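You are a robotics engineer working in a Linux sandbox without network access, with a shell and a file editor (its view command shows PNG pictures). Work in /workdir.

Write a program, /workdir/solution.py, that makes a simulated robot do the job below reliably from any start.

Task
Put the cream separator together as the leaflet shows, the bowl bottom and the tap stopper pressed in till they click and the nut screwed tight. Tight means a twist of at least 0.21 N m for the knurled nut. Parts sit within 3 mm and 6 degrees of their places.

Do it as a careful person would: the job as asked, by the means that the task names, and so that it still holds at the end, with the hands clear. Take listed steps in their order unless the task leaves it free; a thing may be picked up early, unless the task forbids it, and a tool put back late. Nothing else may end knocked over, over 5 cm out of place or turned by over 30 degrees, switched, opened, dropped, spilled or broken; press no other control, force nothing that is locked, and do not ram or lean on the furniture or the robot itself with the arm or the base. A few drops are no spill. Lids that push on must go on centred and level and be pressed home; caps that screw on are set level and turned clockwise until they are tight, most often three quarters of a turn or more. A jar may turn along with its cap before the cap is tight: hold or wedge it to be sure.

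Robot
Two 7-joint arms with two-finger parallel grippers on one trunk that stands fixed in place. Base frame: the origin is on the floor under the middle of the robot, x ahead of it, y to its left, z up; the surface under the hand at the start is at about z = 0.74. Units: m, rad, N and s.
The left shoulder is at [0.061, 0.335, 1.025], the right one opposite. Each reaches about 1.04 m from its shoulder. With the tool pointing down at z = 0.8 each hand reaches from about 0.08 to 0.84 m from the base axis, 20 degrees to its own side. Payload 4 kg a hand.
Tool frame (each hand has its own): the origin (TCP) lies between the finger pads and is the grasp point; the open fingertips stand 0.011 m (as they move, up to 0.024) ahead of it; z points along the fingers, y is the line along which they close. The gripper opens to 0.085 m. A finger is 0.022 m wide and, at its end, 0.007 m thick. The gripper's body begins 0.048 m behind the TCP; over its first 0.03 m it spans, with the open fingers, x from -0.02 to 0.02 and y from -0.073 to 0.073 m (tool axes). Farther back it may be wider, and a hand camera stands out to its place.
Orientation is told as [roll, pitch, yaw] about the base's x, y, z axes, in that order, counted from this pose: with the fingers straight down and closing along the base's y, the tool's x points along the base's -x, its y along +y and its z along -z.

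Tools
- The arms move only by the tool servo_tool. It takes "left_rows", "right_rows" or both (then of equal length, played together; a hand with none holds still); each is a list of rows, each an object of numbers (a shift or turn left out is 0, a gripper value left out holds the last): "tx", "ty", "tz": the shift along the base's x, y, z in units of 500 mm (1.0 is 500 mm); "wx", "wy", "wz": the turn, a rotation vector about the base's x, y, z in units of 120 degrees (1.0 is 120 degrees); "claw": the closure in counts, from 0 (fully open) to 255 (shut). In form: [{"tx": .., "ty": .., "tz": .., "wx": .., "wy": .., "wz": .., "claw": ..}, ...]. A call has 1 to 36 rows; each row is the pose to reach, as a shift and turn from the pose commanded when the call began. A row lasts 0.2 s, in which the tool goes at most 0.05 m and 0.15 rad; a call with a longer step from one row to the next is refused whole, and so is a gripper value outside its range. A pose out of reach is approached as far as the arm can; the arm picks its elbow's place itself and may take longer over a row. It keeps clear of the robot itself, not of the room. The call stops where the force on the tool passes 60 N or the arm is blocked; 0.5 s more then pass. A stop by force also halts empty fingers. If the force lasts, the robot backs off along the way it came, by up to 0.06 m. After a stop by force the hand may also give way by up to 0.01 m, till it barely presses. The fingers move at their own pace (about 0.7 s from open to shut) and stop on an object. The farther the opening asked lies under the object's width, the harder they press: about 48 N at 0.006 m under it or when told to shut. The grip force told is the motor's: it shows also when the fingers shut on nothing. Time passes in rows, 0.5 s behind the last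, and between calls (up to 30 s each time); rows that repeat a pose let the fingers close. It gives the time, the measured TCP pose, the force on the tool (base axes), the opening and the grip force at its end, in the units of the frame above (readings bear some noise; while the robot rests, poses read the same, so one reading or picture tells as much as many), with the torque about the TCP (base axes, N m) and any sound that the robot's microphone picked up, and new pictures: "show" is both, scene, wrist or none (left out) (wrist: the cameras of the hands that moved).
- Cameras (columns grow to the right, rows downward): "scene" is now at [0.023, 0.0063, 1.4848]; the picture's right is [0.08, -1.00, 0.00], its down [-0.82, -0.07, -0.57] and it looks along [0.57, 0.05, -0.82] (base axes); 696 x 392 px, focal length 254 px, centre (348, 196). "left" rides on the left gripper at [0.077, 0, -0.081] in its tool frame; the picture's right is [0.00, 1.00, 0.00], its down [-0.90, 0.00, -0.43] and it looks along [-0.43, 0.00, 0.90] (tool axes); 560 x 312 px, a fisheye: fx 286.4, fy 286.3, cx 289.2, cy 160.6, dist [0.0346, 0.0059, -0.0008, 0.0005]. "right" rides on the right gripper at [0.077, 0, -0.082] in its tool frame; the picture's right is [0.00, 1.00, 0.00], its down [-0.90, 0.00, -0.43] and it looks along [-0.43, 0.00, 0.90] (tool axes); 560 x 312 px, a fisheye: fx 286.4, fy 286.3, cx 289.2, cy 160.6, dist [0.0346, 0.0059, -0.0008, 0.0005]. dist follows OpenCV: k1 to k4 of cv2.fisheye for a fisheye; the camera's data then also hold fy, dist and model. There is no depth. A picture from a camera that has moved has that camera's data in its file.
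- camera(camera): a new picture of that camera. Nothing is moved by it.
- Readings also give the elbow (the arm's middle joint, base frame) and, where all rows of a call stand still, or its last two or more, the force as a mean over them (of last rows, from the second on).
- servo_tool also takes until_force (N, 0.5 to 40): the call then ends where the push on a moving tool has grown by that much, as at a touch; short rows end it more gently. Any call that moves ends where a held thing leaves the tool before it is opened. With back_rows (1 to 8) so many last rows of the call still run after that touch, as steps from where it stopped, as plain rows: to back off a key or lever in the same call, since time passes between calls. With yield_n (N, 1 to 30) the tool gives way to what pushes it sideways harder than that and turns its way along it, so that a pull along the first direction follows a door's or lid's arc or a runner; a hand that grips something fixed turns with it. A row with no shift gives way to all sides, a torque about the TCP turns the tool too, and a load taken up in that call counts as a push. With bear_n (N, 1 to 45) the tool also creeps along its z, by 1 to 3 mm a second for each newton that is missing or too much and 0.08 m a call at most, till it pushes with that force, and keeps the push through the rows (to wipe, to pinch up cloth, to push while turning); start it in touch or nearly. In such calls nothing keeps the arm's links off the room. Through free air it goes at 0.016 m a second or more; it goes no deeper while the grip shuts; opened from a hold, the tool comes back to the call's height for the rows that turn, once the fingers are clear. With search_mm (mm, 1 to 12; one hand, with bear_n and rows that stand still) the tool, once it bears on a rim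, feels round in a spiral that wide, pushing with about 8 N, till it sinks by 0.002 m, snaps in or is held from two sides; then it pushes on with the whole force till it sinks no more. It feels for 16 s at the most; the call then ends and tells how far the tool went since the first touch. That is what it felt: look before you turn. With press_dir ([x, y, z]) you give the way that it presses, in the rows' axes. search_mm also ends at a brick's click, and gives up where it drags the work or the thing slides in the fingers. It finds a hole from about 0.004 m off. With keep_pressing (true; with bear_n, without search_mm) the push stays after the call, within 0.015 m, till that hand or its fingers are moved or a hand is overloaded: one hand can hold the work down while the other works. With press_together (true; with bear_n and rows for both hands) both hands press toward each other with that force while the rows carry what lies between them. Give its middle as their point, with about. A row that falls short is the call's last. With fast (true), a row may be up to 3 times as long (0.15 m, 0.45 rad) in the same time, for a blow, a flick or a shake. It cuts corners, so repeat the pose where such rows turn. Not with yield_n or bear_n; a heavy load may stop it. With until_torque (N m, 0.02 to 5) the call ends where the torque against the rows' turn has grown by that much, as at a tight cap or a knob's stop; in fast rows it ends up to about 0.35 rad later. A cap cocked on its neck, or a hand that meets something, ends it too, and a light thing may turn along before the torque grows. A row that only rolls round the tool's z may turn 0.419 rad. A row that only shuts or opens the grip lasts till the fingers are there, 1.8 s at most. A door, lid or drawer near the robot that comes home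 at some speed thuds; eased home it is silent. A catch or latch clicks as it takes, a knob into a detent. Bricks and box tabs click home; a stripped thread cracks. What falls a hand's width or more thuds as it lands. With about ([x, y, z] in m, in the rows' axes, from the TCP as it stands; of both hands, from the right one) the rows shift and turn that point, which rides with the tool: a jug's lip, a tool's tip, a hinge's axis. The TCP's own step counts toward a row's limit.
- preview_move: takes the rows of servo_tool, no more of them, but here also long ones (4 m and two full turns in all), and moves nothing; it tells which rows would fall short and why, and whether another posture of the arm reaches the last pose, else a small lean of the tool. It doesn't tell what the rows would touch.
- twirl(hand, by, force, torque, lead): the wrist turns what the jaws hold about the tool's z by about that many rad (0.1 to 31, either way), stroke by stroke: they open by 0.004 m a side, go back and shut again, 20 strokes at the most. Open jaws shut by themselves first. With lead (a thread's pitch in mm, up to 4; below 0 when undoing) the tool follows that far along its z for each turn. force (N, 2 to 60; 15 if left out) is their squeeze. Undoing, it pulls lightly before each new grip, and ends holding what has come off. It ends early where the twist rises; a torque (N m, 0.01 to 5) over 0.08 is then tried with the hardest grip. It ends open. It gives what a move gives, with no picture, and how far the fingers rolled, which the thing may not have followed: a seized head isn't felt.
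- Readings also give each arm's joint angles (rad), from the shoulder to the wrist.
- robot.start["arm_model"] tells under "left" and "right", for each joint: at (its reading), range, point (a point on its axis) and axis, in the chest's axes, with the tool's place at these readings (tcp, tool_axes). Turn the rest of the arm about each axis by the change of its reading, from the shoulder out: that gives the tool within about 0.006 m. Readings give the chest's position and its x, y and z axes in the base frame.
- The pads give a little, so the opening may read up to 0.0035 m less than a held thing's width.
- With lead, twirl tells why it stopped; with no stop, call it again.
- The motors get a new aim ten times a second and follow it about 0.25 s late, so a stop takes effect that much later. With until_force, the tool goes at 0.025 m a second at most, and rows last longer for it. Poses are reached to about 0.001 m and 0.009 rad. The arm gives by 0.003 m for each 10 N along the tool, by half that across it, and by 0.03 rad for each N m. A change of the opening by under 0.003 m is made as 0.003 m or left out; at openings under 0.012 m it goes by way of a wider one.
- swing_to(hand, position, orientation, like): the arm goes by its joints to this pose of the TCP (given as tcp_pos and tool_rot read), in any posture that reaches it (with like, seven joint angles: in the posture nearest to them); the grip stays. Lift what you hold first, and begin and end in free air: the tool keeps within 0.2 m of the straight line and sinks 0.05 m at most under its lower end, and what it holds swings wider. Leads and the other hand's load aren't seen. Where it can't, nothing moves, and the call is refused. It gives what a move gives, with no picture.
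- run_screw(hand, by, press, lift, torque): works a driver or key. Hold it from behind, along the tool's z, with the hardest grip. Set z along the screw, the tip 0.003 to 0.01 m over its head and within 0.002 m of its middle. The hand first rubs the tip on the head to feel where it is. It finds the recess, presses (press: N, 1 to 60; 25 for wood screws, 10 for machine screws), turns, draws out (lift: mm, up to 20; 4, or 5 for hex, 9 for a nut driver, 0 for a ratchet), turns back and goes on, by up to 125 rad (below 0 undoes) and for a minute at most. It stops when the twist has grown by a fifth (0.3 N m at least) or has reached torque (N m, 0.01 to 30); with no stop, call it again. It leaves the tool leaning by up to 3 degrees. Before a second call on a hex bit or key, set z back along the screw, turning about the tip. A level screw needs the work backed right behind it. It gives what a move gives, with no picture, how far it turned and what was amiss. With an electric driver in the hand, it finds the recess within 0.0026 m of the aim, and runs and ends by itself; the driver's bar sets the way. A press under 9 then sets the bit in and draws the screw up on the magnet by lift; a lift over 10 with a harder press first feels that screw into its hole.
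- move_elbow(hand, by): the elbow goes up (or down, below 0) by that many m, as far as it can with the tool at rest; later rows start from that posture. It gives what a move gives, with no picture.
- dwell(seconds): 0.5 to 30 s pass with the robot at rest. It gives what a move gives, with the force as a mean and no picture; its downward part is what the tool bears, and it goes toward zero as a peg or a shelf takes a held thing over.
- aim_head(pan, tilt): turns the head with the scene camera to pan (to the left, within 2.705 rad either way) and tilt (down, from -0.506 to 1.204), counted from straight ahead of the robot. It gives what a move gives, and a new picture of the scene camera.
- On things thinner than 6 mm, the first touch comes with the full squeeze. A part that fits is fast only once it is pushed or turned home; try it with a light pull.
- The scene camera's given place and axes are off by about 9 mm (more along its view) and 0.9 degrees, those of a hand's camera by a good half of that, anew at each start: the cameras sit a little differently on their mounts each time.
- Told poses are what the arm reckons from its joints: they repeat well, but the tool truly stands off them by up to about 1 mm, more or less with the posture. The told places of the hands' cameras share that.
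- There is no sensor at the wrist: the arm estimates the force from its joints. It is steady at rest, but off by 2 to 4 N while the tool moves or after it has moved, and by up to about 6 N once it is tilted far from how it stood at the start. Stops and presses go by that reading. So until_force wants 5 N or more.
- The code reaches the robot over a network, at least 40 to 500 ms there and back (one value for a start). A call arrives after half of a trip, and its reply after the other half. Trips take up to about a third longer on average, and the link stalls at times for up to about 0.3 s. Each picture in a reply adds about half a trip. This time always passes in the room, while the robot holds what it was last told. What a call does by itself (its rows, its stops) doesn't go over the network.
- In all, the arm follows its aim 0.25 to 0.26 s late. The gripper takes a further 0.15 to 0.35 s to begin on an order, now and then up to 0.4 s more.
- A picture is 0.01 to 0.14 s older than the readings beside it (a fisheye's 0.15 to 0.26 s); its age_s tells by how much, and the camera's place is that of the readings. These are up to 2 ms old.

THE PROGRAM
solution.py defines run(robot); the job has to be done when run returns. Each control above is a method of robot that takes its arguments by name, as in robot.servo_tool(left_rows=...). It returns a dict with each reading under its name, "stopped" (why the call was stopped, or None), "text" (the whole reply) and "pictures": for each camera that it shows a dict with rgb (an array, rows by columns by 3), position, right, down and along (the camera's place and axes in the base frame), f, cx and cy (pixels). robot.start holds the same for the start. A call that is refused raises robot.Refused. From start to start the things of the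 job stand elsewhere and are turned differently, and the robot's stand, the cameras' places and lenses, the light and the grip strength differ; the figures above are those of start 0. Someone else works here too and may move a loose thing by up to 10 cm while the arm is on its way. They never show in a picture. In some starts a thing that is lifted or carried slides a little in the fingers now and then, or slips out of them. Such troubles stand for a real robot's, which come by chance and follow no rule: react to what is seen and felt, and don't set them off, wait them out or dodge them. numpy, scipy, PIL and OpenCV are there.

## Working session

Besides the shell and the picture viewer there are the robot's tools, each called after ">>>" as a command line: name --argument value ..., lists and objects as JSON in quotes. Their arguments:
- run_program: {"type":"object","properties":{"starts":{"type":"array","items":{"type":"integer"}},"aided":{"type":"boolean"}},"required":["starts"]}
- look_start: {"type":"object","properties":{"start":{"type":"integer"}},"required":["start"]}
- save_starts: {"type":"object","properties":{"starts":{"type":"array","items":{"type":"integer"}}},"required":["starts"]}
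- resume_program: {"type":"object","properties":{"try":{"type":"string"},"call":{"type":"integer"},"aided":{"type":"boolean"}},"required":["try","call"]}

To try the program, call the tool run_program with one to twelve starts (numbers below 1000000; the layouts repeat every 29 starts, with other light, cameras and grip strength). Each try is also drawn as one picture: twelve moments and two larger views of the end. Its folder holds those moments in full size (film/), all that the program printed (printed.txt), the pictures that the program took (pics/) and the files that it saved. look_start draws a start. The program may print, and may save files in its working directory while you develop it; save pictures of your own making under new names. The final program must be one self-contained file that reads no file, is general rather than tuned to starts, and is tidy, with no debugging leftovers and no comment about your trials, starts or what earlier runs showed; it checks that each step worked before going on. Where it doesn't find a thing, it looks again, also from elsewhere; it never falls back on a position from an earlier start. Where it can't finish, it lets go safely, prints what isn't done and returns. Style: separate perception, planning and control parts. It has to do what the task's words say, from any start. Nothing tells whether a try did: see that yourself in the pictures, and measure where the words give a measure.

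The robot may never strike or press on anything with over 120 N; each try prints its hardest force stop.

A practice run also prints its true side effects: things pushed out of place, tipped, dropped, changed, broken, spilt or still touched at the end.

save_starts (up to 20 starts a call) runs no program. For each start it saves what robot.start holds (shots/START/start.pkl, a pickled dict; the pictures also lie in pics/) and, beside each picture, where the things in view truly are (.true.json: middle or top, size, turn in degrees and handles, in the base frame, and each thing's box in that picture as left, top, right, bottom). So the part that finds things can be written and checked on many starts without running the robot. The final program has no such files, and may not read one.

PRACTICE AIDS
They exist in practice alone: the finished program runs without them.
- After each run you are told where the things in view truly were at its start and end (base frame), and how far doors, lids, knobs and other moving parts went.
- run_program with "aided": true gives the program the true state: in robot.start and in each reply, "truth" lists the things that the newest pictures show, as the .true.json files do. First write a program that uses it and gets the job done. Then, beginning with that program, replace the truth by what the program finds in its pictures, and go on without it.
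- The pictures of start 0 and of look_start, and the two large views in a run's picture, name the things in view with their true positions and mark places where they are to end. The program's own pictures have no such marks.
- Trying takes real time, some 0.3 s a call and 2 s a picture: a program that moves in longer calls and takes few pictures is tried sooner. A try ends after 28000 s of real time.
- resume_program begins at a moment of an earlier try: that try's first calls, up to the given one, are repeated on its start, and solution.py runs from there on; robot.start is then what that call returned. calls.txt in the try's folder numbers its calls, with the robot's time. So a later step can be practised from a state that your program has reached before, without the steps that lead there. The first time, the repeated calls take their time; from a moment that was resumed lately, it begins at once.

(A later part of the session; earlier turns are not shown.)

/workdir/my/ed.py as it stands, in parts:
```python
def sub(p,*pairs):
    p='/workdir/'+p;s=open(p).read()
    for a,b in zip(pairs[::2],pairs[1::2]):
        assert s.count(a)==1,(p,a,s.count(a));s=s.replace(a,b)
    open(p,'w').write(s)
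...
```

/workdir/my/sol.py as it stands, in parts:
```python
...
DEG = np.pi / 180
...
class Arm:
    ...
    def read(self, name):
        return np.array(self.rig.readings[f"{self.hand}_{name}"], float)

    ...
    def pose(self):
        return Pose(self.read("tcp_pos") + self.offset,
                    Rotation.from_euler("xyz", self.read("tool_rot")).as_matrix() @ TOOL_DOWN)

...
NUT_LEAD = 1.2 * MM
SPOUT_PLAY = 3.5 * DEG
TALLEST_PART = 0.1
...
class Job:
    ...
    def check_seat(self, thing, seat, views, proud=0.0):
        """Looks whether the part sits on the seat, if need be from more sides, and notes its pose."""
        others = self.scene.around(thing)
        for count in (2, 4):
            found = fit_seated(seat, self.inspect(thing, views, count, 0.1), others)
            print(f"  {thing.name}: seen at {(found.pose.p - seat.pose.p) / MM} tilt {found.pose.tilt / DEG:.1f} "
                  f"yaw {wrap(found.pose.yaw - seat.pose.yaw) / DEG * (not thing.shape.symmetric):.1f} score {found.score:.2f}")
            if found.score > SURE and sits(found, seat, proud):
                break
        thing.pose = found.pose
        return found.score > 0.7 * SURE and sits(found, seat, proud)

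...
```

```bash
cd /workdir && cat src/b_shapes.py src/f_planning.py | cut -c1-150 | head -c 29000
```

```text
# ======================================================================================
# Shapes of the parts, the fixtures and the gripper (millimetres)
# ======================================================================================

TEAL, WOOD, RED, ORANGE, YELLOW, BRASS, BLUE, WHITE, STEEL, BLACK, DARK = range(11)


def rod(colour, radius, start, end):
    start, end = np.array(start, float), np.array(end, float)
    length = np.linalg.norm(end - start)
    return Lathe(colour, [(0, 0), (radius, 0), (radius, length), (0, length)],
                 Pose(start * MM, turn(swing(UP, end - start))))


DISC_PEGS = list(itertools.product((-132, -44), (90, 0, -90)))
NECKED_PEG = (44, 0)

SHAPES = {
    "bowl bottom": Shape([
        Lathe(STEEL, [(0, 11), (5.3, 11), (5.3, 1.9), (7.2, 0, .5), (37, 0, .6), (37, 10, .6), (30.2, 10),
                      (30.2, 12, .3), (28.5, 14, .6), (6.3, 14), (6.3, 75, .5), (6.6, 75.2), (6.6, 87.5), (4.8, 90, .6), (0, 90)])]),
    "rubber ring": Shape([Lathe(RED, [(30.7, 0), (36.1, 0), (35.9, 5.4), (30.6, 5.6)])]),
    "milk distributor": Shape([
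        Lathe(BRASS, [(7.2, 2), (9.3, 0), (27, 0), (27, 1.4), (14, 16.8, .3), (10.4, 16.8), (10.4, 48, .6),
                      (9, 50), (7.1, 50, .8)])]),
    "cone disc": Shape([
        Lathe(STEEL, [(11, 15.4), (13.5, 14.8), (27.4, 0), (28, 1.7), (14.6, 16.5, .8), (10.9, 16.7, .8)])]),
    "necked disc": Shape([
        Lathe(BLUE, [(10.7, 15.8), (13.5, 14.6), (27.2, 0), (28, 1.3), (14.3, 15.7), (14.4, 28.2, .3),
                     (10.9, 28.6, .6)])]),
    "bowl hood": Shape([
        Lathe(STEEL, [(7, 59), (16, 57), (16, 47), (32, 29), (32, 0, .5), (35.9, 0, .5), (36, 30.7, .6),
                      (19.4, 48.1, .4), (19.6, 61.5, .8), (7, 61.5, 1)])]),
    "knurled nut": Shape([Lathe(BRASS, [(6.9, 2), (8.6, 0, 1), (15.7, 0, .6), (16.1, 13, .6), (6.9, 13, 1)])]),
    "skim milk spout": Shape([
        Lathe(WHITE, [(27.7, 63.8), (51, 36), (50.6, 0), (54, 0), (54, 6), (58.5, 6.2), (58.8, 67.9, .3),
                      (54.9, 67.4, .4), (55.5, 37), (27.6, 67, .3)]),
        rod(WHITE, 8, (57, 0, 46), (127.3, 0, 36))], symmetric=False),
    "cream spout": Shape([
        Lathe(YELLOW, [(23.2, 20), (51, 8), (51, 0), (54, 0), (54, 6), (58.3, 6), (58.7, 35.7, .3), (55, 35, .4),
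                       (55, 10), (22.5, 23, .3)]),
        rod(YELLOW, 8, (57, 0, 20), (117, 0, 12))], symmetric=False),
    "float chamber": Shape([
        Lathe(STEEL, [(3.6, 7), (51, 7), (50.5, 0), (54, 0), (54, 6), (58, 6), (58.8, 39.8, .5), (56.2, 38.5, .6),
                      (55.4, 26, .4), (28.5, 14.4, .4), (27.2, 10.7, .3), (3.4, 11, 1)])]),
    "milk float": Shape([
        Lathe(ORANGE, [(0, 0), (23, 0), (24.8, 3), (25, 10.6), (22.4, 14.2, .2), (6.6, 15), (6, 24.2, .3),
                       (0, 24.2)])]),
    "milk tank": Shape([
        Lathe(STEEL, [(0, 4), (51, 4), (50.5, 0), (54, 0), (54, 6), (57.2, 6), (84.2, 38.6, .4), (87.6, 92.6, .6),
                      (86.2, 92.5, .6), (83, 39.2, .4), (57, 8.4, .4), (0, 8.4)]),
        Lathe(BRASS, [(6.8, 8.4), (12.4, 8.4, .6), (12.6, 25.6, .5), (7.9, 26.4, .5), (6.8, 24)])]),
    "tap stopper": Shape([
        Lathe(WHITE, [(0, 0.4), (4.4, 0.4), (5.9, 3), (6, 88.3), (0, 88.3)]),
        Lathe(DARK, [(0, 88.3), (12.6, 88.3), (12.6, 104), (0, 104)])]),
    "base": Shape([
        Lathe(RED, [(0, 10), (59, 10), (46.2, 29.6), (45.8, 64.8), (60.4, 79), (61, 97.4, .3), (55.2, 95.9, .6),
                    (55, 89.5, .2), (0, 89.5)]),
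        Box(RED, (-74.1, -69, 2), (74.1, 69, 9.2))],
        plain=[rod(RED, 18, (40, 0, 58), (76, 0, 58)), rod(STEEL, 7, (76, 0, 58), (89, 0, 58)),
               rod(STEEL, 5, (83, 0, 58), (83, 48, 78)), rod(WOOD, 10, (88, 48, 78), (135, 48, 78)),
               rod(STEEL, 5, (0, 0, 88), (0, 0, 100))], symmetric=False),
    "board": Shape(
        [Box(WOOD, (-171.8, -129.3, 0.8), (171.8, 129.3, 10))],
        plain=[rod(WOOD, 16, (132, -90, 10), (132, -90, 40)),
               Box(WOOD, (5, -79, 10), (83, -71, 20)), Box(WOOD, (5, -109, 10), (83, -101, 20)),
               *(rod(WOOD, 9, (x, y, 10), (x, y, 36)) for x, y in (*DISC_PEGS, NECKED_PEG))], symmetric=False),
    "leaflet": Shape(
        [Box(WHITE, (0, -214, 0), (4, 214, 315), Pose(R=turn_y(29 * DEG)))],
        plain=[Box(WHITE, (x, -214, 0), (200, 214, 1.7 * x)) for x in (20, 50, 90, 150)], symmetric=False),
}

PAD_LENGTH = 37.5 * MM
MAX_GAP = 85 * MM


def fingertip(gap):
    """How far the fingertips stand ahead of the TCP at an opening; they swing on 56.7 mm links."""
    return np.sqrt(56.7 ** 2 - (37 - (MAX_GAP - gap) / MM / 2) ** 2) * MM - 32.3 * MM


def finger_pads(gap):
    half, tip = gap / 2 / MM, fingertip(gap) / MM
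    return [Box(BLACK, (-11, side * (half + 0.2), tip - PAD_LENGTH / MM), (11, side * (half + 6.6), tip), crease=0.7)
            for side in (-1, 1)]


def finger_links(gap):
    """The backs of the fingers and the links that carry them."""
    half, tip = gap / 2 / MM, fingertip(gap) / MM
    solids = []
    for side in (-1, 1):
        solids.append(Box(BLACK, (-9.5, side * (half + 6), tip - 40), (9.5, side * (half + 14), tip - 6)))
        for width, start, end in ((19.5, (half + 7, tip - 45), (12.7, -81)),
                                  (15, (half + 7, tip - 43), (half + 26, tip - 50)),
                                  (15, (half + 26, tip - 50), (63 + half / 14, tip - 97))):
            start, end = (np.array([0, side * y, z]) for y, z in (start, end))
            frame = Pose(start * MM, turn(swing(UP, end - start)))
            solids.append(Box(BLACK, (-width, -6, -5), (width, 6, np.linalg.norm(end - start) + 5), frame))
    return solids


HAND_BODY = [
    Box(BLACK, (-16, -26, -100), (16, 26, -48)),
    Box(BLACK, (-20, -42, -100), (20, 42, -66)),
    rod(BLACK, 39, (0, 0, -150), (0, 0, -98)),
    Box(BLACK, (-56, -19, -124), (-27, 19, -81)),
    Box(BLACK, (63, -16, -118), (101, 16, -81)),
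    Box(WHITE, (35, -46, -165), (86, 46, -123)),
    rod(WHITE, 48, (0, 0, -350), (0, 0, -150)),
]


# ======================================================================================
# Planning: grips, free room and ways
# ======================================================================================

@dataclass(frozen=True)
class Grip:
    """A way to take a part, in millimetres and degrees.

    The pads close across the part's axis (radius 0) or on its wall. The point at `height` lies
    `depth` behind the fingertips. With a `band` of heights, the fingertips stop short of its far end,
    and what they cover of it is centred. The fingers lean from the part's axis, about the line
    along which they close, by one of `leans`; that line is turned by `roll` toward the part's axis.
    A high `cost` tells that the grip is not exact, which matters little on the way to the table.
    """

    radius: float
    height: float
    depth: float
    width: float
    opening: float
    leans: tuple
    band: tuple = None
    squeeze: float = 7.0
    cost: float = 0.0
    roll: float = 0.0

    @property
    def closed(self):
        """The opening that is asked for to hold the part, in metres."""
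        return max(self.width - self.squeeze, 0) * MM

    def holds(self, gap):
        """Whether an opening of the closed fingers shows that the part is between them."""
        return self.closed + 0.35 * (self.width * MM - self.closed) < gap < (self.width + 6) * MM

    def tool(self, lean):
        """The tool's pose in the part's frame."""
        R = turn([self.roll * DEG, 0, 0]) @ turn_y(lean * DEG) @ TOOL_DOWN
        tips = np.array([0, self.radius, self.height]) + self.depth * R[:, 2]
        if self.band:
            pad = np.mgrid[-11:11.1:0.5, 0:1, -PAD_LENGTH / MM:0.1:0.5].reshape(3, -1).T @ R.T
            heights, (low, high) = tips[2] + pad[:, 2], self.band
            rise = max(low - heights.min(), 0) if abs(lean) <= 90 else min(high - heights.max(), 0)
            tips += (-tips[0] - pad[np.abs(heights + rise - (low + high) / 2) <= (high - low) / 2, 0].mean(), 0, rise)
        return Pose(tips * MM - fingertip(self.width * MM) * R[:, 2], R)


@dataclass(frozen=True)
class Part:
    """What the job needs to know about a kind of part, in millimetres and degrees.

    `seat` is its height over the table when in place, `proud` how much higher it rests before it is
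    pressed or screwed home, `drop` how far it may slide down by itself, and `spout` its heading on
    the base. It is put there with a lean of at most `most_lean`; some leans have an extra cost.
    """

    seat: float
    grips: tuple
    most_lean: float = 50
    lean_costs: tuple = ()
    drop: float = 0.0
    spout: float = 0.0
    proud: float = 0.0


SIDEWAYS = (60, 75, 90, 105)
UPENDED = (120, 130, 140, 160, 180)


def wall_grips(radius, width, band, opening, leans=(0, 12, 24, 36, 48, 60), **options):
    height = band[leans[0] > 90]
    return tuple(Grip(side * radius, height, 5, width, opening, leans, band, **options) for side in (-1, 1))


def skirt_grips(depth):
    return wall_grips(52.3, 3.5, (0, depth), 14, UPENDED, cost=1)


PARTS = {
    "bowl bottom": Part(92, (Grip(0, 42, 12, 14, 32, (50, 58, 66, 74, 82, 90, 100, 111, 125, 140)),
                             Grip(0, 58, 9, 14, 32, (40, 50, 58, 66, 74, 82, 90, 100, 111, 125), cost=0.3),
                             Grip(0, 72, 12, 14, 32, (0, 15, 30), cost=0.3),
                             Grip(0, 76, 8, 14, 28, (45, *SIDEWAYS, 120), cost=1.5),
                             Grip(0, 5, 6, 74, 85, (105, *UPENDED), cost=2),
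                             *(Grip(-37 * side, 7, 20, 14, 28, (0,), cost=2, roll=90 * side) for side in (-1, 1))),
                        most_lean=91, proud=7),
    "rubber ring": Part(102, (*wall_grips(33.3, 5.4, (0.6, 5.6), 15, (0, 24, 36, 42, 48, 55, 62)),
                              Grip(0, 3, 3, 72, 85, (0, 48, 55, 62, 70), (0.6, 5.6), cost=4)), drop=5),
    "milk distributor": Part(106, (Grip(0, 38, 12, 21, 40, (0, 10, 20, 30, 40, 50, *SIDEWAYS)),
                                     Grip(0, 42, 6, 21, 36, (0, 20, 40, *SIDEWAYS, 120), cost=0.5),
                                     Grip(0, 1, 4.5, 54, 66, (105, *UPENDED), squeeze=5, cost=1))),
    "cone disc": Part(111, (Grip(0, 1, 4.5, 56, 68, (0, 8, 16, 24, *SIDEWAYS, *UPENDED), squeeze=5),
                            Grip(0, 1, 4.5, 56, 64, (0, 15, 30, 45), (-0.3, 2), squeeze=5, cost=0.6)), drop=18),
    "necked disc": Part(135, (Grip(0, 22, 5, 28.7, 44, (0, 10, 20, 30, 45), (16.5, 28.4)),
                              Grip(0, 27, 5, 28.7, 44, SIDEWAYS, cost=1),
                              Grip(0, 1, 4.5, 56, 68, (*SIDEWAYS, *UPENDED), squeeze=5, cost=1))),
    "bowl hood": Part(107, (Grip(0, 55, 5, 39, 56, (0, 10, 20, 30, 40), (49, 61.5)),
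                            Grip(0, 58, 6, 39, 56, SIDEWAYS, cost=1),
                            Grip(0, 14, 10, 72, 85, (0, 30, *SIDEWAYS, *UPENDED), cost=1.5))),
    "knurled nut": Part(168.5, (Grip(0, 6.5, 5, 32, 46, (0, 1.5, 3, 12, 24, 36, 48, 132, 140, 160, 180), (1.6, 11.4)),
                                Grip(0, 6.5, 6, 32, 46, (*SIDEWAYS, 120))),
                        most_lean=3, lean_costs=((1.5, 3), (3, 6)), proud=9),
    "skim milk spout": Part(90.5, (*wall_grips(56.9, 3.7, (55, 67.6), 14), *skirt_grips(5.5),
                                   *wall_grips(54.7, 7.8, (0, 24), 18, UPENDED)), spout=180),
    "cream spout": Part(152.3, (*wall_grips(56.8, 3.7, (19, 35.4), 15), *skirt_grips(5.5)), spout=235),
    "float chamber": Part(181.5, (*wall_grips(57.3, 3, (29.5, 39.2), 15), *skirt_grips(5.5))),
    "milk float": Part(193, (Grip(0, 20, 4, 12.6, 30, (0, 10, 20, 30, 38, 46, 55), (16, 24.2)),
                             Grip(0, 7, 5, 50, 64, (0, 15, 30), (1.6, 12), cost=1),
                             Grip(0, 6, 5, 50, 64, (*SIDEWAYS, *UPENDED), cost=1)), drop=12),
    "milk tank": Part(214, (Grip(0, 17, 5, 25, 42, (0, 6, 12, 18, 24), (10.5, 26)),
                            *wall_grips(86, 3, (62, 92.5), 18, cost=8), *skirt_grips(3.4))),
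    "tap stopper": Part(224, (Grip(0, 96, 8, 25.5, 40, (0, 15, 30, 40, 50, 58, 66, 76, 90, 105)),
                              Grip(0, 96, 3, 25.5, 40, (40, 50, 58, 66, 76, 90, 105, 120), cost=0.3),
                              *(Grip(0, height, 3, 12, 26, (70, 90, 110, 130, 160, 180), cost=2) for height in (25, 60))),
                        most_lean=67, lean_costs=((30, 2), (40, 2), (50, 2)), proud=7),
}

FORK = Grip(0, 10, 6, 16, 34, (0, 15, 30, 45, 60, 75))

STEPS = ("bowl bottom", "rubber ring", "milk distributor", *["cone disc"] * 6, "necked disc", "bowl hood",
         "knurled nut", "skim milk spout", "cream spout", "float chamber", "milk float", "milk tank", "tap stopper")
DISC_PITCH = 4 * MM


def seats_on(base):
    """Every part in its place, in the order of the leaflet."""
    return [Thing(name, SHAPES[name], Pose(base.p + (PARTS[name].seat * MM + DISC_PITCH * STEPS[:k].count(name)) * UP,
                                           turn_z(base.yaw + PARTS[name].spout * DEG))) for k, name in enumerate(STEPS)]


FINE_TURNS = [Pose(R=turn_z(angle)) for angle in np.arange(0, 360, 3) * DEG]
TURNS = FINE_TURNS[::5]
BODY_SHAPE = Shape(HAND_BODY)
FOREARM_SHAPE = Shape([rod(WHITE, 48, (0, 0, z), (0, 0, z + 30)) for z in range(-30, 300, 30)])
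AMPLE = 8 * MM
STANDOFF = 45 * MM
PRESS_REACH = 12 * MM
MOST_DROP = 40 * MM
DETOUR_COST = 4.0


@lru_cache(maxsize=None)
def finger_shapes(gap_mm):
    return Shape(finger_pads(gap_mm * MM)), Shape(finger_links(gap_mm * MM))


class Obstacles:
    """The table and some things on it, made ready for many checks of distance."""

    def __init__(self, things):
        self.things = list(things)
        self.hulls = [thing.pose.place(thing.shape.hull) for thing in self.things]
        self.low = np.reshape([hull.min(0) for hull in self.hulls], (-1, 3))
        self.high = np.reshape([hull.max(0) for hull in self.hulls], (-1, 3))

    def room(self, shape, pose, limit=AMPLE):
        """The distance of a shape at a pose from the nearest obstacle (below 0 in overlap), up to a limit."""
        points = pose.place(shape.hull)
        low, high = points.min(0), points.max(0)
        room, reach = min(limit, low[2] - TABLE), max(limit, 0)
        for k in np.nonzero(((self.low < high + reach) & (self.high > low - reach)).all(1))[0]:
            thing = self.things[k]
            for solid, local in ((thing.shape, thing.pose.local(points)), (shape, pose.local(self.hulls[k]))):
                near = ((local > solid.low - reach) & (local < solid.high + reach)).all(1)
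                if near.any():
                    room = min(room, solid.distance(local[near]).min())
        return room

    def hand_room(self, kinematics, pose, gap, limit=AMPLE):
        """How much room the hand and forearm have beyond the least that each piece of them needs."""
        pads, links = finger_shapes(round(gap / MM))
        room = limit
        for shape, need in ((BODY_SHAPE, 6 * MM), (pads, 0.5 * MM), (links, 2 * MM), (FOREARM_SHAPE, 25 * MM)):
            if room > -3 * MM:
                at = kinematics.forearm(pose) if shape is FOREARM_SHAPE else pose
                room = self.room(shape, at, room + need) - need
        return room


def upright_frame(thing):
    """The thing's pose, turned about its own axis so that its y is level, if its shape allows that."""
    pose = thing.pose
    return Pose(pose.p, turn_z(heading(pose.axis)) @ turn_y(pose.tilt)) if thing.shape.symmetric else pose


def change(shape, before, after):
    """The least motion that takes a shape from one pose to another."""
    R = turn(swing(before.axis, after.axis)) @ before.R if shape.symmetric else after.R
    return Pose(after.p, R) @ before.inverse()


def resting_pose(shape, R):
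    """The pose of a turned shape that rests on the table, with its centre over the base frame's origin."""
    return Pose([*-(R @ shape.centre)[:2], TABLE - (shape.hull @ R[2]).min()], R)


@dataclass
class Stop:
    """Where the tool takes or leaves a part (with the part's pose), and the way back from there."""

    tool: Pose
    part: Pose
    way: np.ndarray
    cost: float
    drop: float = 0.0


@dataclass
class Transfer:
    hand: str
    grip: Grip
    pick: Stop
    place: Stop
    cost: float
    final: bool = True


class Planner:
    """Chooses hands, grips and ways among the things that are known."""

    def __init__(self, kinematics, things, shunned):
        self.kinematics, self.things, self.shunned = kinematics, things, shunned

    def obstacles(self, *left_out):
        return Obstacles(thing for thing in self.things if thing not in left_out)

    def ease(self, hand, tools):
        """The cost of tool poses: the arm's strain, the tool's tilt, reaching across, and past trouble."""
        kinematics = self.kinematics[hand]
        p, R = np.array([tool.p for tool in tools]), np.array([tool.R for tool in tools])
        tilt = np.arccos(np.clip(-R[:, 2, 2], -1, 1))
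        across = np.maximum(-np.sign(kinematics.shoulder[1]) * p[:, 1], 0)
        spin = kinematics.upright_posture(p, R)[0][:, 6]
        trouble = sum(2 * np.exp(-((p - pose.p) ** 2).sum(1) / 0.1 ** 2 - ((R - pose.R) ** 2).sum((1, 2)) / 0.3)
                      for side, pose in self.shunned if side == hand)
        return (kinematics.strain(p, R) + 0.8 * tilt ** 2 + 3 * R[:, 2, 1] ** 2 + (across / 0.15) ** 2 + trouble
                + 0.08 * spin ** 2 + np.where((across > 0.25) | (tilt > 92 * DEG), np.inf, 0))

    def stop(self, hand, thing, grip, part, tool, obstacles, most_drop=0.0, straight_up=False):
        """Checks the room for taking or leaving the thing at a pose. Returns None if there is too little."""
        kinematics, opening = self.kinematics[hand], grip.opening * MM
        drop = 0.0
        while (room := min(obstacles.hand_room(kinematics, tool.raised(drop), gap)
                           for gap in (grip.width * MM, opening))) <= 0:
            drop += max(1.5 * MM, 0.1 * MM - room)
            if drop > most_drop:
                return None
        itself = Obstacles([thing.at(part.raised(drop))])
        snug = min(obstacles.room(thing.shape, part), 0) - MM
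        up = unit(UP - tool.R[:, 1] * tool.R[2, 1])
        stops = []
        for extra, way in ((0, up), (0.3, -tool.axis))[:1 if straight_up else 2]:
            least = room
            for back in (0.0, 0.012, 0.026, STANDOFF):
                away = tool.raised(drop).shifted(back * way)
                last = min(near.hand_room(kinematics, away, opening) for near in (itself, obstacles))
                least = min(least, last + 2 * MM)
                if least <= 2 * MM * (room > 2 * MM) or obstacles.room(thing.shape, part.shifted(back * way)) < snug:
                    break
            else:
                if np.isfinite(kinematics.strain(away.p, away.R)):
                    crowding = 1.0 * (1 - min(least / (4 * MM), 1)) ** 2 + 0.3 * (1 - least / AMPLE)
                    narrow = 2.0 * max(1 - last / (5 * MM), 0)
                    stops.append(Stop(tool, part, way, extra + narrow + crowding * (drop == 0) + drop / 0.02, drop))
                    if not narrow:
                        break
        return min(stops, key=lambda stop: stop.cost, default=None)

    def best_stop(self, hand, thing, grip, parts, tools, ease, obstacles, bound, **options):
        best = None
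        for k in np.argsort(ease):
            if ease[k] >= (min(best.cost - 0.15 - best.drop / 0.02, bound) if best else bound):
                break
            stop = self.stop(hand, thing, grip, parts[k], tools[k], obstacles, **options)
            if stop:
                stop.cost += ease[k]
                best = stop if best is None or stop.cost < best.cost else best
        return best

    def grasps(self, part):
        """Every hand, grip and lean for a part, with the tool's pose in the part's frame."""
        for grip in part.grips:
            for lean in sorted({sign * lean for lean in grip.leans for sign in (-1, 1)} - {-180}):
                yield from ((hand, grip, lean, grip.tool(lean)) for hand in HANDS)

    def can_take(self, thing, *left_out, bound=7.0):
        """Whether some grip on the thing has room and is not too awkward, if some other things were gone."""
        start, obstacles = upright_frame(thing), self.obstacles(thing, *left_out)
        for hand, grip, _, held in self.grasps(PARTS[thing.name]):
            tools = [start @ spin @ held for spin in TURNS]
            if self.best_stop(hand, thing, grip, [start] * len(tools), tools, self.ease(hand, tools), obstacles, bound):
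                return True
        return False

    def to_seat(self, thing, seat, bound=14.0, moved=None):
        """The best hand and grip for bringing the thing to its seat, or None if none costs under the bound."""
        part, start = PARTS[thing.name], upright_frame(thing)
        obstacles = self.obstacles(thing, moved)
        spins, azimuths = (TURNS, TURNS[:1]) if thing.shape.symmetric else (TURNS[:1], TURNS)
        picks, places = [start @ spin for spin in spins], [seat @ spin for spin in spins]
        options = []
        for (hand, grip, lean, held), azimuth in itertools.product(self.grasps(part), azimuths):
            if abs(lean) <= part.most_lean:
                tools = [[pose @ azimuth @ held for pose in poses] for poses in (picks, places)]
                ease = [self.ease(hand, poses) for poses in tools]
                ease[1] += dict(part.lean_costs).get(abs(lean), 0)
                options.append((grip.cost + ease[0].min() + ease[1].min(), hand, grip, tools, ease))
        best = None
        for least, hand, grip, tools, ease in sorted(options, key=lambda option: option[0]):
            if least >= bound:
                break
            place = self.best_stop(hand, thing, grip, places, tools[1], ease[1], obstacles,
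                                   bound - grip.cost - ease[0].min(), most_drop=part.drop * MM, straight_up=True)
            pick = place and self.best_stop(hand, thing, grip, picks, tools[0], ease[0], obstacles,
                                            bound - grip.cost - place.cost)
            if pick and grip.cost + pick.cost + place.cost < bound:
                best = Transfer(hand, grip, pick, place, grip.cost + pick.cost + place.cost)
                bound = best.cost - 0.2
        return best

    def free_places(self, thing, region, count=4):
        """Clear spots on the table, well apart, the handiest first."""
        taken, places = (~region).astype(np.uint8), []
        for other in self.things:
            if other is not thing:
                cells = np.array(cell_of(other.pose.place(other.shape.hull))[::-1], np.int32).T
                cv2.fillConvexPoly(taken, cv2.convexHull(np.ascontiguousarray(cells)), 1)
        room = cv2.distanceTransform(1 - taken, cv2.DIST_L2, 3) * CELL - thing.shape.radius
        reach = np.min([np.linalg.norm(GRID - k.shoulder[:2], axis=2) for k in self.kinematics.values()], axis=0)
        worth = (np.minimum(room, 0.08) - 0.6 * np.maximum(np.abs(reach - 0.5) - 0.08, 0)
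                 - 0.1 * np.linalg.norm(GRID - thing.centre[:2], axis=2))
        worth[room < 0.012] = -np.inf
        while len(places) < count and np.isfinite(worth.max()):
            places.append(GRID.reshape(-1, 2)[worth.argmax()])
            worth[near_cells(places[-1], 0.12)] = -np.inf
        return places

    def settings(self, hand, thing, grip, held, places):
        """Poses of a part and of the tool that holds it, with costs, for leaving the part at some places.

        It is left as it usually rests, or so tilted that it falls into that attitude, or else as it lies now; one that
        is upside down may be laid on its side. One that lies is best taken again with its top toward a shoulder.
        """
        rest = RESTING_TILTS[thing.name][0] if thing.name == "tap stopper" else 0
        now = round(thing.pose.tilt / DEG)
        tilts = {now: 6} if now < 125 else {now: 15, 85: 7}
        tilts.update({rest + tilt: 2 * (tilt / 45) ** 2 for tilt in (0, 15, 30, 45, 55)})
        fingers_down = turn_z(-heading(held.axis - 0.1 * held.R[:, 0]))
        hand_points = np.vstack([BODY_SHAPE.hull, finger_shapes(grip.opening)[1].hull])
        parts, tools, costs = [], [], []
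        for tilt, cost in tilts.items():
            part = resting_pose(thing.shape, turn_y(tilt * DEG) @ fingers_down)
            tool = part @ held
            drop = max(0, TABLE + 6 * MM - tool.place(hand_points)[:, 2].min())
            if drop < MOST_DROP and tool.axis[2] < 0.05:
                for (k, place), spin in itertools.product(enumerate(places), TURNS[::2]):
                    move = Pose([*place, 0], spin.R)
                    home = self.kinematics["left" if place[1] > 0 else "right"].shoulder[:2] - place
                    askew = 1 - np.cos(heading(spin.R @ part.axis) - heading(home))
                    parts.append(move @ part)
                    tools.append(move @ tool)
                    costs.append(cost + drop / 0.03 + 0.3 * k + 2 * askew * (60 < tilt < 150))
        return parts, tools, self.ease(hand, tools) + costs if tools else np.array([np.inf])

    def set_down(self, hand, thing, grip, held, places, bound=20.0):
        """The best stop for leaving a thing, which is held in a given way, at one of some free places."""
        return self.best_stop(hand, thing, grip, *self.settings(hand, thing, grip, held, places),
                              self.obstacles(thing), bound, most_drop=MOST_DROP)

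    def put_aside(self, thing, region):
        """The best hand and grip for moving the thing to a free place and righting it, or None."""
        return self.to_table(thing, region) or self.to_table(thing, region, spins=FINE_TURNS)

    def to_table(self, thing, region, bound=20.0, spins=TURNS):
        start, obstacles, places = upright_frame(thing), self.obstacles(thing), self.free_places(thing, region)
        options, best = [], None
        for hand, grip, _, held in self.grasps(PARTS[thing.name]):
            tools = [start @ spin @ held for spin in spins]
            ease = self.ease(hand, tools) + min(grip.cost, 2)
            if ease.min() < bound:
                rest = self.settings(hand, thing, grip, held, places)[2].min()
                options.append((ease.min() + rest, rest, hand, grip, tools, ease))
        for least, rest, hand, grip, tools, ease in sorted(options, key=lambda option: option[0]):
            if least >= bound:
                break
            pick = self.best_stop(hand, thing, grip, [start] * len(tools), tools, ease, obstacles, bound - rest)
            place = pick and self.set_down(hand, thing, grip, start.inverse() @ pick.tool, places, bound - pick.cost)
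            if place and pick.cost + place.cost < bound:
                best = Transfer(hand, grip, pick, place, pick.cost + place.cost, final=False)
                bound = best.cost - 0.2
        return best

    def next_transfer(self, thing, seat, region):
        """Brings the thing to its seat or, if that is too awkward, to where it can be taken better."""
        direct = self.to_seat(thing, seat)
        if not direct:
            return self.put_aside(thing, region)
        spare = direct.cost - DETOUR_COST
        first = spare > 0 and self.to_table(thing, region, spare)
        worthwhile = first and self.to_seat(thing.at(first.place.part), seat, spare - first.cost, moved=thing)
        return first if worthwhile else direct

    def handiest(self, choices, gap, *left_out):
        """Of some series of tool poses, each with a cost, the easiest that has room, and the hand for it."""
        obstacles = self.obstacles(*left_out)
        rated = [(cost + self.ease(hand, poses).mean(), hand, poses) for cost, poses in choices for hand in HANDS]
        for cost, hand, poses in sorted(rated, key=lambda choice: choice[0]):
            if np.isfinite(cost) and all(obstacles.hand_room(self.kinematics[hand], pose, gap) > 0 for pose in poses):
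                return hand, poses
        return None, None

    def press(self, point):
        """A hand, and poses on its way down to a point with shut fingertips, as upright as the arm allows."""
        choices = []
        for side, lean in itertools.product(range(0, 360, 30), range(-30, 31, 5)):
            R = tool_axes(side * DEG, lean * DEG)
            tool = Pose(point - R @ (-np.clip(lean / 20, -1, 1) * 9 * MM, 0, fingertip(0)), R)
            choices.append((0.15 * abs(lean), [tool.raised(STANDOFF), tool.raised(PRESS_REACH)]))
        return self.handiest(choices, 0.0)

    def turn_by_pipe(self, spout, angle):
        """A hand and its poses for turning a spout with open fingers: over the pipe's end, along the arc, and away."""
        pipe, choices = spout.shape.pipe, []
        end = spout.pose @ Pose((pipe.high[0] - 15 * MM, 0, 
```

```bash
cd /workdir && cat src/b_shapes.py src/f_planning.py | cut -c1-150 | tail -c +29001; grep -l -i crack runs/*/log.txt | head
```

```text
pipe.low[2]))
        play = np.sign(angle) * (FORK.opening - FORK.width) / 2 * MM * spout.pose.R[:, 1]
        for spin, lean in itertools.product((0, np.pi), FORK.leans):
            first = end @ Pose(R=turn_z(spin)) @ FORK.tool(lean * np.cos(spin))
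            arc = [first.shifted(play).turned(turn_z(share * angle), spout.pose.p) for share in np.linspace(0, 1, 7)]
            last = first.turned(turn_z(angle), spout.pose.p)
            over, away = (pose.shifted(-STANDOFF * pose.axis) for pose in (first, last))
            choices.append((0.0, [over, first, *arc, last, away]))
        return self.handiest(choices, FORK.opening * MM, spout)

    def hover(self, shape, target):
        """How far over its target a part is well clear of all that it has to go onto or into."""
        obstacles = self.obstacles()
        for height in np.arange(0.12, 0.014, -0.004):
            if obstacles.room(shape, target.raised(height), 0.011) < 0.01:
                break
        return height + 0.004

    def viewpoints(self, hand, mount, thing, distance, earlier):
        """Tool poses that have the thing in view at about a distance, each with a cost."""
        obstacles, centre = self.obstacles(), thing.centre
        points = thing.pose.place(thing.shape.skin[::len(thing.shape.skin) // 30 + 1])
        poses = [Pose(centre - R @ (0.015, 0, ahead + 0.4 * thing.shape.radius), R)
                 for side, lean in itertools.product(range(0, 360, 30), (-10, 10, 30))
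                 for R in [tool_axes(side * DEG, lean * DEG)] for ahead in (distance, distance + 0.08)]
        sights = unit([(pose @ mount).p - centre for pose in poses])
        costs = self.ease(hand, poses) + np.tile((0, 1.5), len(poses) // 2)
        for view in earlier:
            costs += 3 * np.exp(-((sights - unit(view.camera.p - centre)) ** 2).sum(1) / 0.4 ** 2)
        choices = []
        for k in np.argsort(costs):
            if np.isfinite(costs[k]) and len(choices) < 8 and obstacles.hand_room(
                    self.kinematics[hand], poses[k], MAX_GAP, 0.021) > 0.02:
                eye = (poses[k] @ mount).p
                hidden = hidden_by([other for other in self.things if other is not thing], points, eye)
                choices.append((costs[k] + 4 * hidden.mean(), poses[k]))
        return choices

    def ways(self, hand, start, goal):
        """Ways from one tool pose to another, the lowest first: up, across and down."""
        kinematics, low, high = self.kinematics[hand], *sorted((start.p[2], goal.p[2]))
        for height in sorted({*(low + np.arange(0, 0.5, 0.03)), high}):
            a, b = (kinematics.eased(pose, height) if height > pose.p[2] else pose for pose in (start, goal))
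            up = [*glide(start, a, 0.025), a] if a is not start else []
            down = [b, *glide(b, goal, 0.02)] if b is not goal else []
            yield [*up, *glide(a, b), *down]
            yield [*up, *kinematics.sweep(a, b), *down]
            for share in (0.5, 0.1, 0.9) if height >= high else ():
                middle = a.p + share * (b.p - a.p)
                easy = kinematics.within_reach(Pose(middle, tool_axes(heading(middle - kinematics.shoulder), 20 * DEG)),
                                               0.66)
                yield [*up, *kinematics.sweep(a, easy), *kinematics.sweep(easy, b), *down]

    def route(self, hand, start, goal, gap, held=None):
        """The lowest way with room from one tool pose to another, or None.

        The pose of a held thing is given in the tool's frame. Near the two ends, as little room will
        do as there is at the end itself.
        """
        kinematics, obstacles, limit = self.kinematics[hand], self.obstacles(), 0.03

        def rooms(pose):
            return np.array([obstacles.hand_room(kinematics, pose, gap, limit),
                             obstacles.room(held.shape, pose @ held.pose, limit) if held else limit])

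        def need(pose):
            return np.minimum(margin, np.min([room - 2 * MM + widening * max(np.hypot(*(pose.p - end.p)[:2]) - 0.01, 0)
                                              for end, room in ends], axis=0))

        def is_clear(path):
            found = np.zeros((len(path), 2))
            for k in np.argsort(np.abs(np.arange(len(path)) - len(path) // 2) % 4, kind="stable"):
                found[k] = rooms(path[k])
                if (found[k] < need(path[k])).any():
                    return False
            between = (pose for k, (a, b) in enumerate(zip(path, path[1:])) if found[k:k + 2].min() < limit - MM
                       for pose in glide(a, b, 8 * MM, 0.05)[:-1])
            return all((rooms(pose) >= 0.7 * need(pose) - MM).all() for pose in between)

        def way_out(end):
            """The poses that lead sideways from an end to where the way up is free."""
            for distance, angle in [(0, 0), *itertools.product((0.025, 0.05, 0.08, 0.12), range(0, 360, 30))]:
                aside = [end, *glide(end, end.shifted(distance * level(angle * DEG)), 0.015)]
                path = aside + glide(aside[-1], kinematics.eased(aside[-1], end.p[2] + 0.12), 0.025)
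                if kinematics.can_follow(path) and is_clear(path):
                    return aside
            return [end]

        ends = [(end, rooms(end)) for end in (start, goal)]
        for margin, widening, dodge in ((0.02, 0.15, False), (0.008, 0.04, False), (0.005, 0.03, True), (0, 0, True)):
            first, last = (way_out(end) if dodge else [end] for end in (start, goal))
            for middle in self.ways(hand, first[-1], last[-1]):
                path = [*first, *middle, *last[-2::-1]]
                if kinematics.can_follow(path) and is_clear(path):
                    return path[1:]
        return None
```

```bash
cd /workdir && cp -r src my/src_v4 && python - <<'E'
import sys;sys.path.insert(0,'my')
from ed import *
sub('src/h_job.py','''tilt {found.pose.tilt / DEG:.1f} "
                  f"yaw''','''tilt {found.pose.tilt / DEG:.1f} yaw''')
sub('src/h_job.py','SPOUT_PLAY = 3.5 * DEG','SPOUT_PLAY = 2.5 * DEG')
E
cat > build.sh <<'E'
#!/bin/sh
cd /workdir; cat src/*.py > my/sol.py; grep -v '^ *print(f"  ' my/sol.py > my/final.py
E
./build.sh; awk 'length>120{print FILENAME":"FNR": "length}' my/final.py; grep -n print my/final.py; python -m pyflakes my/final.py 2>&1 | head; python -c "import ast;ast.parse(open('my/final.py').read())"; wc my/final.py; cat src/a_geometry.py | head -c 16000
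```

```text
my/final.py:372: 133
my/final.py:1423: 122
my/final.py:2453: 123
937:        footprint, depth = underside(shape, R)
938:        spots = cells[:, None] + footprint[::len(footprint) // 60 + 1] + MARGIN
958:        footprint, depth = underside(shape, R)
959:        some = slice(None, None, len(footprint) // 400 + 1)
960:        spots = self.cells[:, None] + footprint[some] + MARGIN
2384:                print(f"Aligning the spouts: {setback}.")
2486:                print(f"Step {len(self.scene.mounted) + 1}: {setback}.")
2508:        print("\n".join(self.faults) or "The separator is assembled.")
2518:        print(f"Cannot go on: {reason}.")
python3.13: No module named pyflakes
  2519  15010 125652 my/final.py
"""Assembles a hand-cranked cream separator with a two-armed robot.

The file has five parts: geometry and shapes, perception, planning, control, and the job itself.
Lengths are in metres unless a table says millimetres.
"""
import copy
import itertools
from contextlib import suppress
from dataclasses import dataclass
from functools import cached_property, lru_cache

import cv2
import numpy as np
from scipy.linalg import block_diag
from scipy.spatial.transform import Rotation

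MM = 0.001
DEG = np.pi / 180
UP = np.array([0.0, 0.0, 1.0])
HANDS = ("left", "right")


# ======================================================================================
# Geometry
# ======================================================================================

def unit(v):
    v = np.asarray(v, float)
    return v / (np.linalg.norm(v, axis=-1, keepdims=True) + 1e-12)


def turn(rotvec):
    return Rotation.from_rotvec(rotvec).as_matrix()


def rotvec_of(matrix):
    return Rotation.from_matrix(matrix).as_rotvec()


def turn_z(angle):
    c, s = np.cos(angle), np.sin(angle)
    return np.array([[c, -s, 0.0], [s, c, 0.0], [0.0, 0.0, 1.0]])


def turn_y(angle):
    c, s = np.cos(angle), np.sin(angle)
    return np.array([[c, 0.0, s], [0.0, 1.0, 0.0], [-s, 0.0, c]])


def angle_between(a, b):
    return float(np.arctan2(np.linalg.norm(np.cross(a, b)), np.dot(a, b)))


def swing(a, b):
    """Rotation vector of the shortest turn from direction a to direction b."""
    return unit(np.cross(a, b)) * angle_between(a, b)


def wrap(angle):
    return (angle + np.pi) % (2 * np.pi) - np.pi


def heading(v):
    return float(np.arctan2(v[1], v[0]))


def level(angle):
    return np.array([np.cos(angle), np.sin(angle), 0.0])


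class Pose:
    """A rigid placement: rotation R (its columns are the axes) and origin p."""

    __slots__ = ("R", "p")

    def __init__(self, p=(0.0, 0.0, 0.0), R=None):
        self.p = np.array(p, float)
        self.R = np.eye(3) if R is None else np.asarray(R, float)

    def __matmul__(self, other):
        return Pose(self.p + self.R @ other.p, self.R @ other.R)

    def inverse(self):
        return Pose(-self.R.T @ self.p, self.R.T)

    def place(self, points):
        return np.asarray(points, float) @ self.R.T + self.p

    def local(self, points):
        return (np.asarray(points, float) - self.p) @ self.R

    def shifted(self, shift):
        return Pose(self.p + shift, self.R)

    def raised(self, height):
        return self.shifted(height * UP)

    def turned(self, rotation, about):
        return Pose(about + rotation @ (self.p - about), rotation @ self.R)

    @property
    def axis(self):
        return self.R[:, 2]

    @property
    def tilt(self):
        return angle_between(self.axis, UP)

    @property
    def yaw(self):
        return heading(self.R[:, 0])


class Lathe:
    """A solid of revolution about z.

    The outline runs counter-clockwise in the (r, z) plane, in millimetres. A third number at
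    a corner tells how well that crease shows in a picture when it is not part of the contour.
    """

    def __init__(self, colour, outline, frame=None):
        table = np.array([(*corner, 0.0)[:3] for corner in outline], float)
        self.colour = colour
        self.frame = frame or Pose()
        self.start = table[:, :2] * MM
        self.crease = table[:, 2]
        self.step = np.roll(self.start, -1, axis=0) - self.start
        self.length = np.linalg.norm(self.step, axis=1)
        self.normal = np.c_[self.step[:, 1], -self.step[:, 0]] / self.length[:, None]
        self.real = (self.start[:, 0] > 0) | (self.step[:, 0] != 0)

    def distance(self, points):
        """Signed distance from points in the shape's frame to the solid."""
        q = self.frame.local(points)
        dr = np.hypot(q[..., 0], q[..., 1])[..., None] + 1e-9 - self.start[:, 0]
        dz = q[..., 2:] - self.start[:, 1]
        sr, sz = self.step.T
        along = np.clip((dr * sr + dz * sz) / self.length ** 2, 0, 1)
        gap = np.hypot(dr - along * sr, dz - along * sz)[..., self.real].min(-1)
        crossed = ((dz < 0) != (dz < sz)) & (dr < sr * dz / np.where(sz == 0, 1, sz))
        return np.where(crossed.sum(-1) % 2 == 1, -gap, gap)

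    def hides(self, points, eye):
        """Which of the points the solid hides from the eye."""
        p = self.frame.local(points)
        d = self.frame.local(eye) - p
        span = np.linalg.norm(d, axis=1, keepdims=True)
        d /= span
        r0, z0 = self.start[self.real].T
        sr, sz = self.step[self.real].T
        sz = np.where(sz == 0, 2e-5, sz)
        r_at, r_rate = r0 + sr / sz * (p[:, 2:] - z0), sr / sz * d[:, 2:]
        a = (d[:, :2] ** 2).sum(1, keepdims=True) - r_rate ** 2 + 1e-15
        b = (p[:, :2] * d[:, :2]).sum(1, keepdims=True) - r_at * r_rate
        c = (p[:, :2] ** 2).sum(1, keepdims=True) - r_at ** 2
        square = b * b - a * c
        root = np.sqrt(np.maximum(square, 0))
        hidden = np.zeros(len(p), bool)
        for s in ((-b - root) / a, (-b + root) / a):
            share = (p[:, 2:] + s * d[:, 2:] - z0) / sz
            hidden |= ((square > 0) & (s > MM) & (s < span) & (share >= 0) & (share <= 1)).any(1)
        return hidden

    def edges(self, eye, spacing):
        """Points, tangents and weights along the creases and contours that face the eye."""
        e = self.frame.local(eye)
        corner = np.nonzero(self.start[:, 0] > 0)[0]
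        count = np.clip(2 * np.pi * self.start[corner, 0] / spacing, 10, 72).astype(int)
        i = np.repeat(corner, count)
        angle = np.concatenate([(np.arange(n) + 0.37 * k) * 2 * np.pi / n for k, n in enumerate(count)])
        cos, sin = np.cos(angle), np.sin(angle)
        r, z = self.start[i].T
        sight = np.c_[e[0] * cos + e[1] * sin - r, e[2] - z]
        after, before = (sight * self.normal[i]).sum(1) > 0, (sight * self.normal[i - 1]).sum(1) > 0
        weight = np.where(after != before, 1.0, self.crease[i] * after)
        out = unit(self.normal[i] + self.normal[i - 1])
        rows = [np.c_[r * cos, r * sin, z, -sin, cos, 0 * z, out[:, 0] * cos, out[:, 0] * sin, out[:, 1],
                      weight][weight > 0]]
        for k in np.nonzero((self.normal[:, 0] > 0.05) & (self.length > 3 * MM))[0]:
            (r0, z0), (nr, nz), (tr, tz) = self.start[k], self.normal[k], self.step[k] / self.length[k]
            cosine = (nr * r0 - nz * (e[2] - z0)) / (nr * np.hypot(e[0], e[1]) + 1e-12)
            if abs(cosine) < 0.98:
                n = int(np.clip(self.length[k] / spacing, 1, 24))
                r, z = (self.start[k] + self.step[k] * (np.arange(n)[:, None] + 0.5) / n).T
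                for side in (-1, 1):
                    c, s, _ = level(heading(e) + side * np.arccos(cosine))
                    rest = np.tile([tr * c, tr * s, tz, nr * c, nr * s, nz, 1.0], (n, 1))
                    rows.append(np.c_[r * c, r * s, z, rest])
        rows = np.vstack(rows)
        R = self.frame.R
        return self.frame.place(rows[:, :3]), rows[:, 3:6] @ R.T, rows[:, 6:9] @ R.T, rows[:, 9]

    def surface(self, spacing):
        """Points spread over the surface, with their normals."""
        rows = []
        for k in np.nonzero(self.real)[0]:
            rings = max(1, round(self.length[k] / spacing))
            for j in range(rings):
                r, z = self.start[k] + self.step[k] * (j + 0.5) / rings
                n = max(3, round(2 * np.pi * r / spacing * min(1.0, self.length[k] / spacing)))
                angle = (np.arange(n) + 0.37 * (j + k)) * 2 * np.pi / n
                cos, sin, (nr, nz) = np.cos(angle), np.sin(angle), self.normal[k]
                rows.append(np.c_[r * cos, r * sin, np.full(n, z), nr * cos, nr * sin, np.full(n, nz)])
        rows = np.vstack(rows)
        return self.frame.place(rows[:, :3]), rows[:, 3:] @ self.frame.R.T

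    def corners(self, spacing):
        """Points around every circle of the outline."""
        rings = []
        for r, z in self.start:
            angle = np.linspace(0, 2 * np.pi, max(8, round(2 * np.pi * r / spacing)), endpoint=False)
            rings.append(np.c_[r * np.cos(angle), r * np.sin(angle), np.full(len(angle), z)])
        return self.frame.place(np.vstack(rings))


class Box:
    """A box between two opposite corners, given in millimetres."""

    def __init__(self, colour, low, high, frame=None, crease=0.0):
        low, high = np.array(low) * MM, np.array(high) * MM
        self.colour, self.crease = colour, crease
        self.half = np.abs(high - low) / 2
        self.frame = (frame or Pose()) @ Pose((low + high) / 2)

    def distance(self, points):
        q = np.abs(self.frame.local(points)) - self.half
        return np.linalg.norm(np.maximum(q, 0), axis=-1) + np.minimum(q.max(-1), 0)

    def hides(self, points, eye):
        p = self.frame.local(points)
        d = self.frame.local(eye) - p + 1e-12
        a, b = (-self.half - p) / d, (self.half - p) / d
        enter, leave = np.minimum(a, b).max(1), np.maximum(a, b).min(1)
        return (enter < leave) & (leave * np.linalg.norm(d, axis=1) > MM) & (enter < 1)

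    def edges(self, eye, spacing):
        e, axes, rows = self.frame.local(eye), np.eye(3), [np.zeros((0, 10))]
        for k, si, sj in itertools.product(range(3), (-1, 1), (-1, 1)):
            i, j = (k + 1) % 3, (k + 2) % 3
            facing = int(si * e[i] > self.half[i]) + int(sj * e[j] > self.half[j])
            weight = (0.0, 1.0, self.crease)[facing]
            if weight:
                n = int(np.clip(2 * self.half[k] / spacing, 1, 40))
                out = si * axes[i] + sj * axes[j]
                points = (out + axes[k] * ((2 * np.arange(n)[:, None] + 1) / n - 1)) * self.half
                rows.append(np.c_[points, np.tile([*axes[k], *unit(out), weight], (n, 1))])
        rows = np.vstack(rows)
        R = self.frame.R
        return self.frame.place(rows[:, :3]), rows[:, 3:6] @ R.T, rows[:, 6:9] @ R.T, rows[:, 9]

    def surface(self, spacing):
        counts = np.maximum(1, np.round(2 * self.half / spacing)).astype(int)
        ticks = [(2 * np.arange(n) + 1) / n - 1 for n in counts]
        points, normals = [], []
        for k, side in itertools.product(range(3), (-1, 1)):
            grid = np.array(list(itertools.product(*[[side] if i == k else ticks[i] for i in range(3)])))
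            points.append(grid * self.half)
            normals.append(np.tile(side * np.eye(3)[k], (len(grid), 1)))
        return self.frame.place(np.vstack(points)), np.vstack(normals) @ self.frame.R.T

    def corners(self, spacing):
        """Points along the twelve edges."""
        ticks = [np.linspace(-1, 1, max(2, int(np.ceil(2 * h / spacing)) + 1)) for h in self.half]
        grid = np.array(list(itertools.product(*ticks)))
        return self.frame.place(grid[(np.abs(grid) == 1).sum(1) >= 2] * self.half)


class Shape:
    """The union of solids. Those in `plain` take up room but are not matched in pictures."""

    def __init__(self, solids, plain=(), symmetric=True):
        self.seen, self.solids, self.symmetric = list(solids), [*solids, *plain], symmetric
        rough = np.vstack([s.corners(5 * MM) for s in self.solids])
        self.low, self.high = rough.min(0), rough.max(0)
        self.centre = (self.low + self.high) / 2
        self.radius = np.linalg.norm(rough - self.centre, axis=1).max()
        self.hull = np.vstack([s.corners(np.clip(self.radius / 12, 3 * MM, 12 * MM)) for s in self.solids])
        self.spacing = float(np.clip(self.radius / 12, 2 * MM, 12 * MM))
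        skins = [s.surface(1.5 * self.spacing) for s in self.seen]
        self.skin = np.vstack([points for points, _ in skins])
        self.skin_normal = np.vstack([normals for _, normals in skins])
        self.skin_colour = np.concatenate([[s.colour] * len(points) for s, (points, _) in zip(self.seen, skins)])

    @cached_property
    def body(self):
        """The shape without what sticks out from it sideways."""
        return self if self.symmetric else Shape(self.seen[:1])

    @cached_property
    def pipe(self):
        """What sticks out from the shape sideways."""
        return Shape(self.seen[1:])

    @cached_property
    def dense(self):
        """Points all over the surface, at most 2 mm apart."""
        return np.vstack([points for s in self.solids for points in (s.surface(2 * MM)[0], s.corners(2 * MM))])

    def distance(self, points):
        return np.min([s.distance(points) for s in self.solids], axis=0)

    def hides(self, points, eye):
        return np.any([s.hides(points, eye) for s in self.solids], axis=0)

    def edges(self, eye, spacing=None):
        """Visible edge points with their tangents, outward directions, weights and colours."""
        parts = [s.edges(eye, spacing or self.spacing) for s in self.seen]
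        colour = np.concatenate([np.full(len(part[0]), s.colour) for s, part in zip(self.seen, parts)])
        points, tangents, out, weight = (np.concatenate(column) for column in zip(*parts))
        keep = ~self.hides(points + 0.2 * MM * out, eye)
        return points[keep], tangents[keep], out[keep], weight[keep], colour[keep]

    def visible_skin(self, eye, most=120):
        facing = np.nonzero((unit(eye - self.skin) * self.skin_normal).sum(1) > 0.3)[0]
        facing = facing[::len(facing) // most + 1]
        facing = facing[~self.hides(self.skin[facing] + 0.3 * MM * self.skin_normal[facing], eye)]
        return self.skin[facing], self.skin_colour[facing]


@dataclass(eq=False)
class Thing:
    """A shape at a place."""

    name: str
    shape: Shape
    pose: Pose
    score: float = 0.0

    @property
    def centre(self):
        return self.pose.place(self.shape.centre)

    def at(self, pose):
        return Thing(self.name, self.shape, pose)

    def distance(self, points):
        return self.shape.distance(self.pose.local(points))

    def hides(self, points, eye):
        to_centre, rays = self.centre - eye, unit(points - eye)
        near = np.linalg.norm(np.cross(rays, to_centre), axis=1) < self.shape.radius
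        hidden = np.zeros(len(points), bool)
        if near.any():
            hidden[near] = self.shape.hides(self.pose.local(points[near]), self.pose.local(eye))
        return hidden


def hidden_by(things, points, eye):
    return np.any([np.zeros(len(points), bool), *(thing.hides(points, eye) for thing in things)], axis=0)
```

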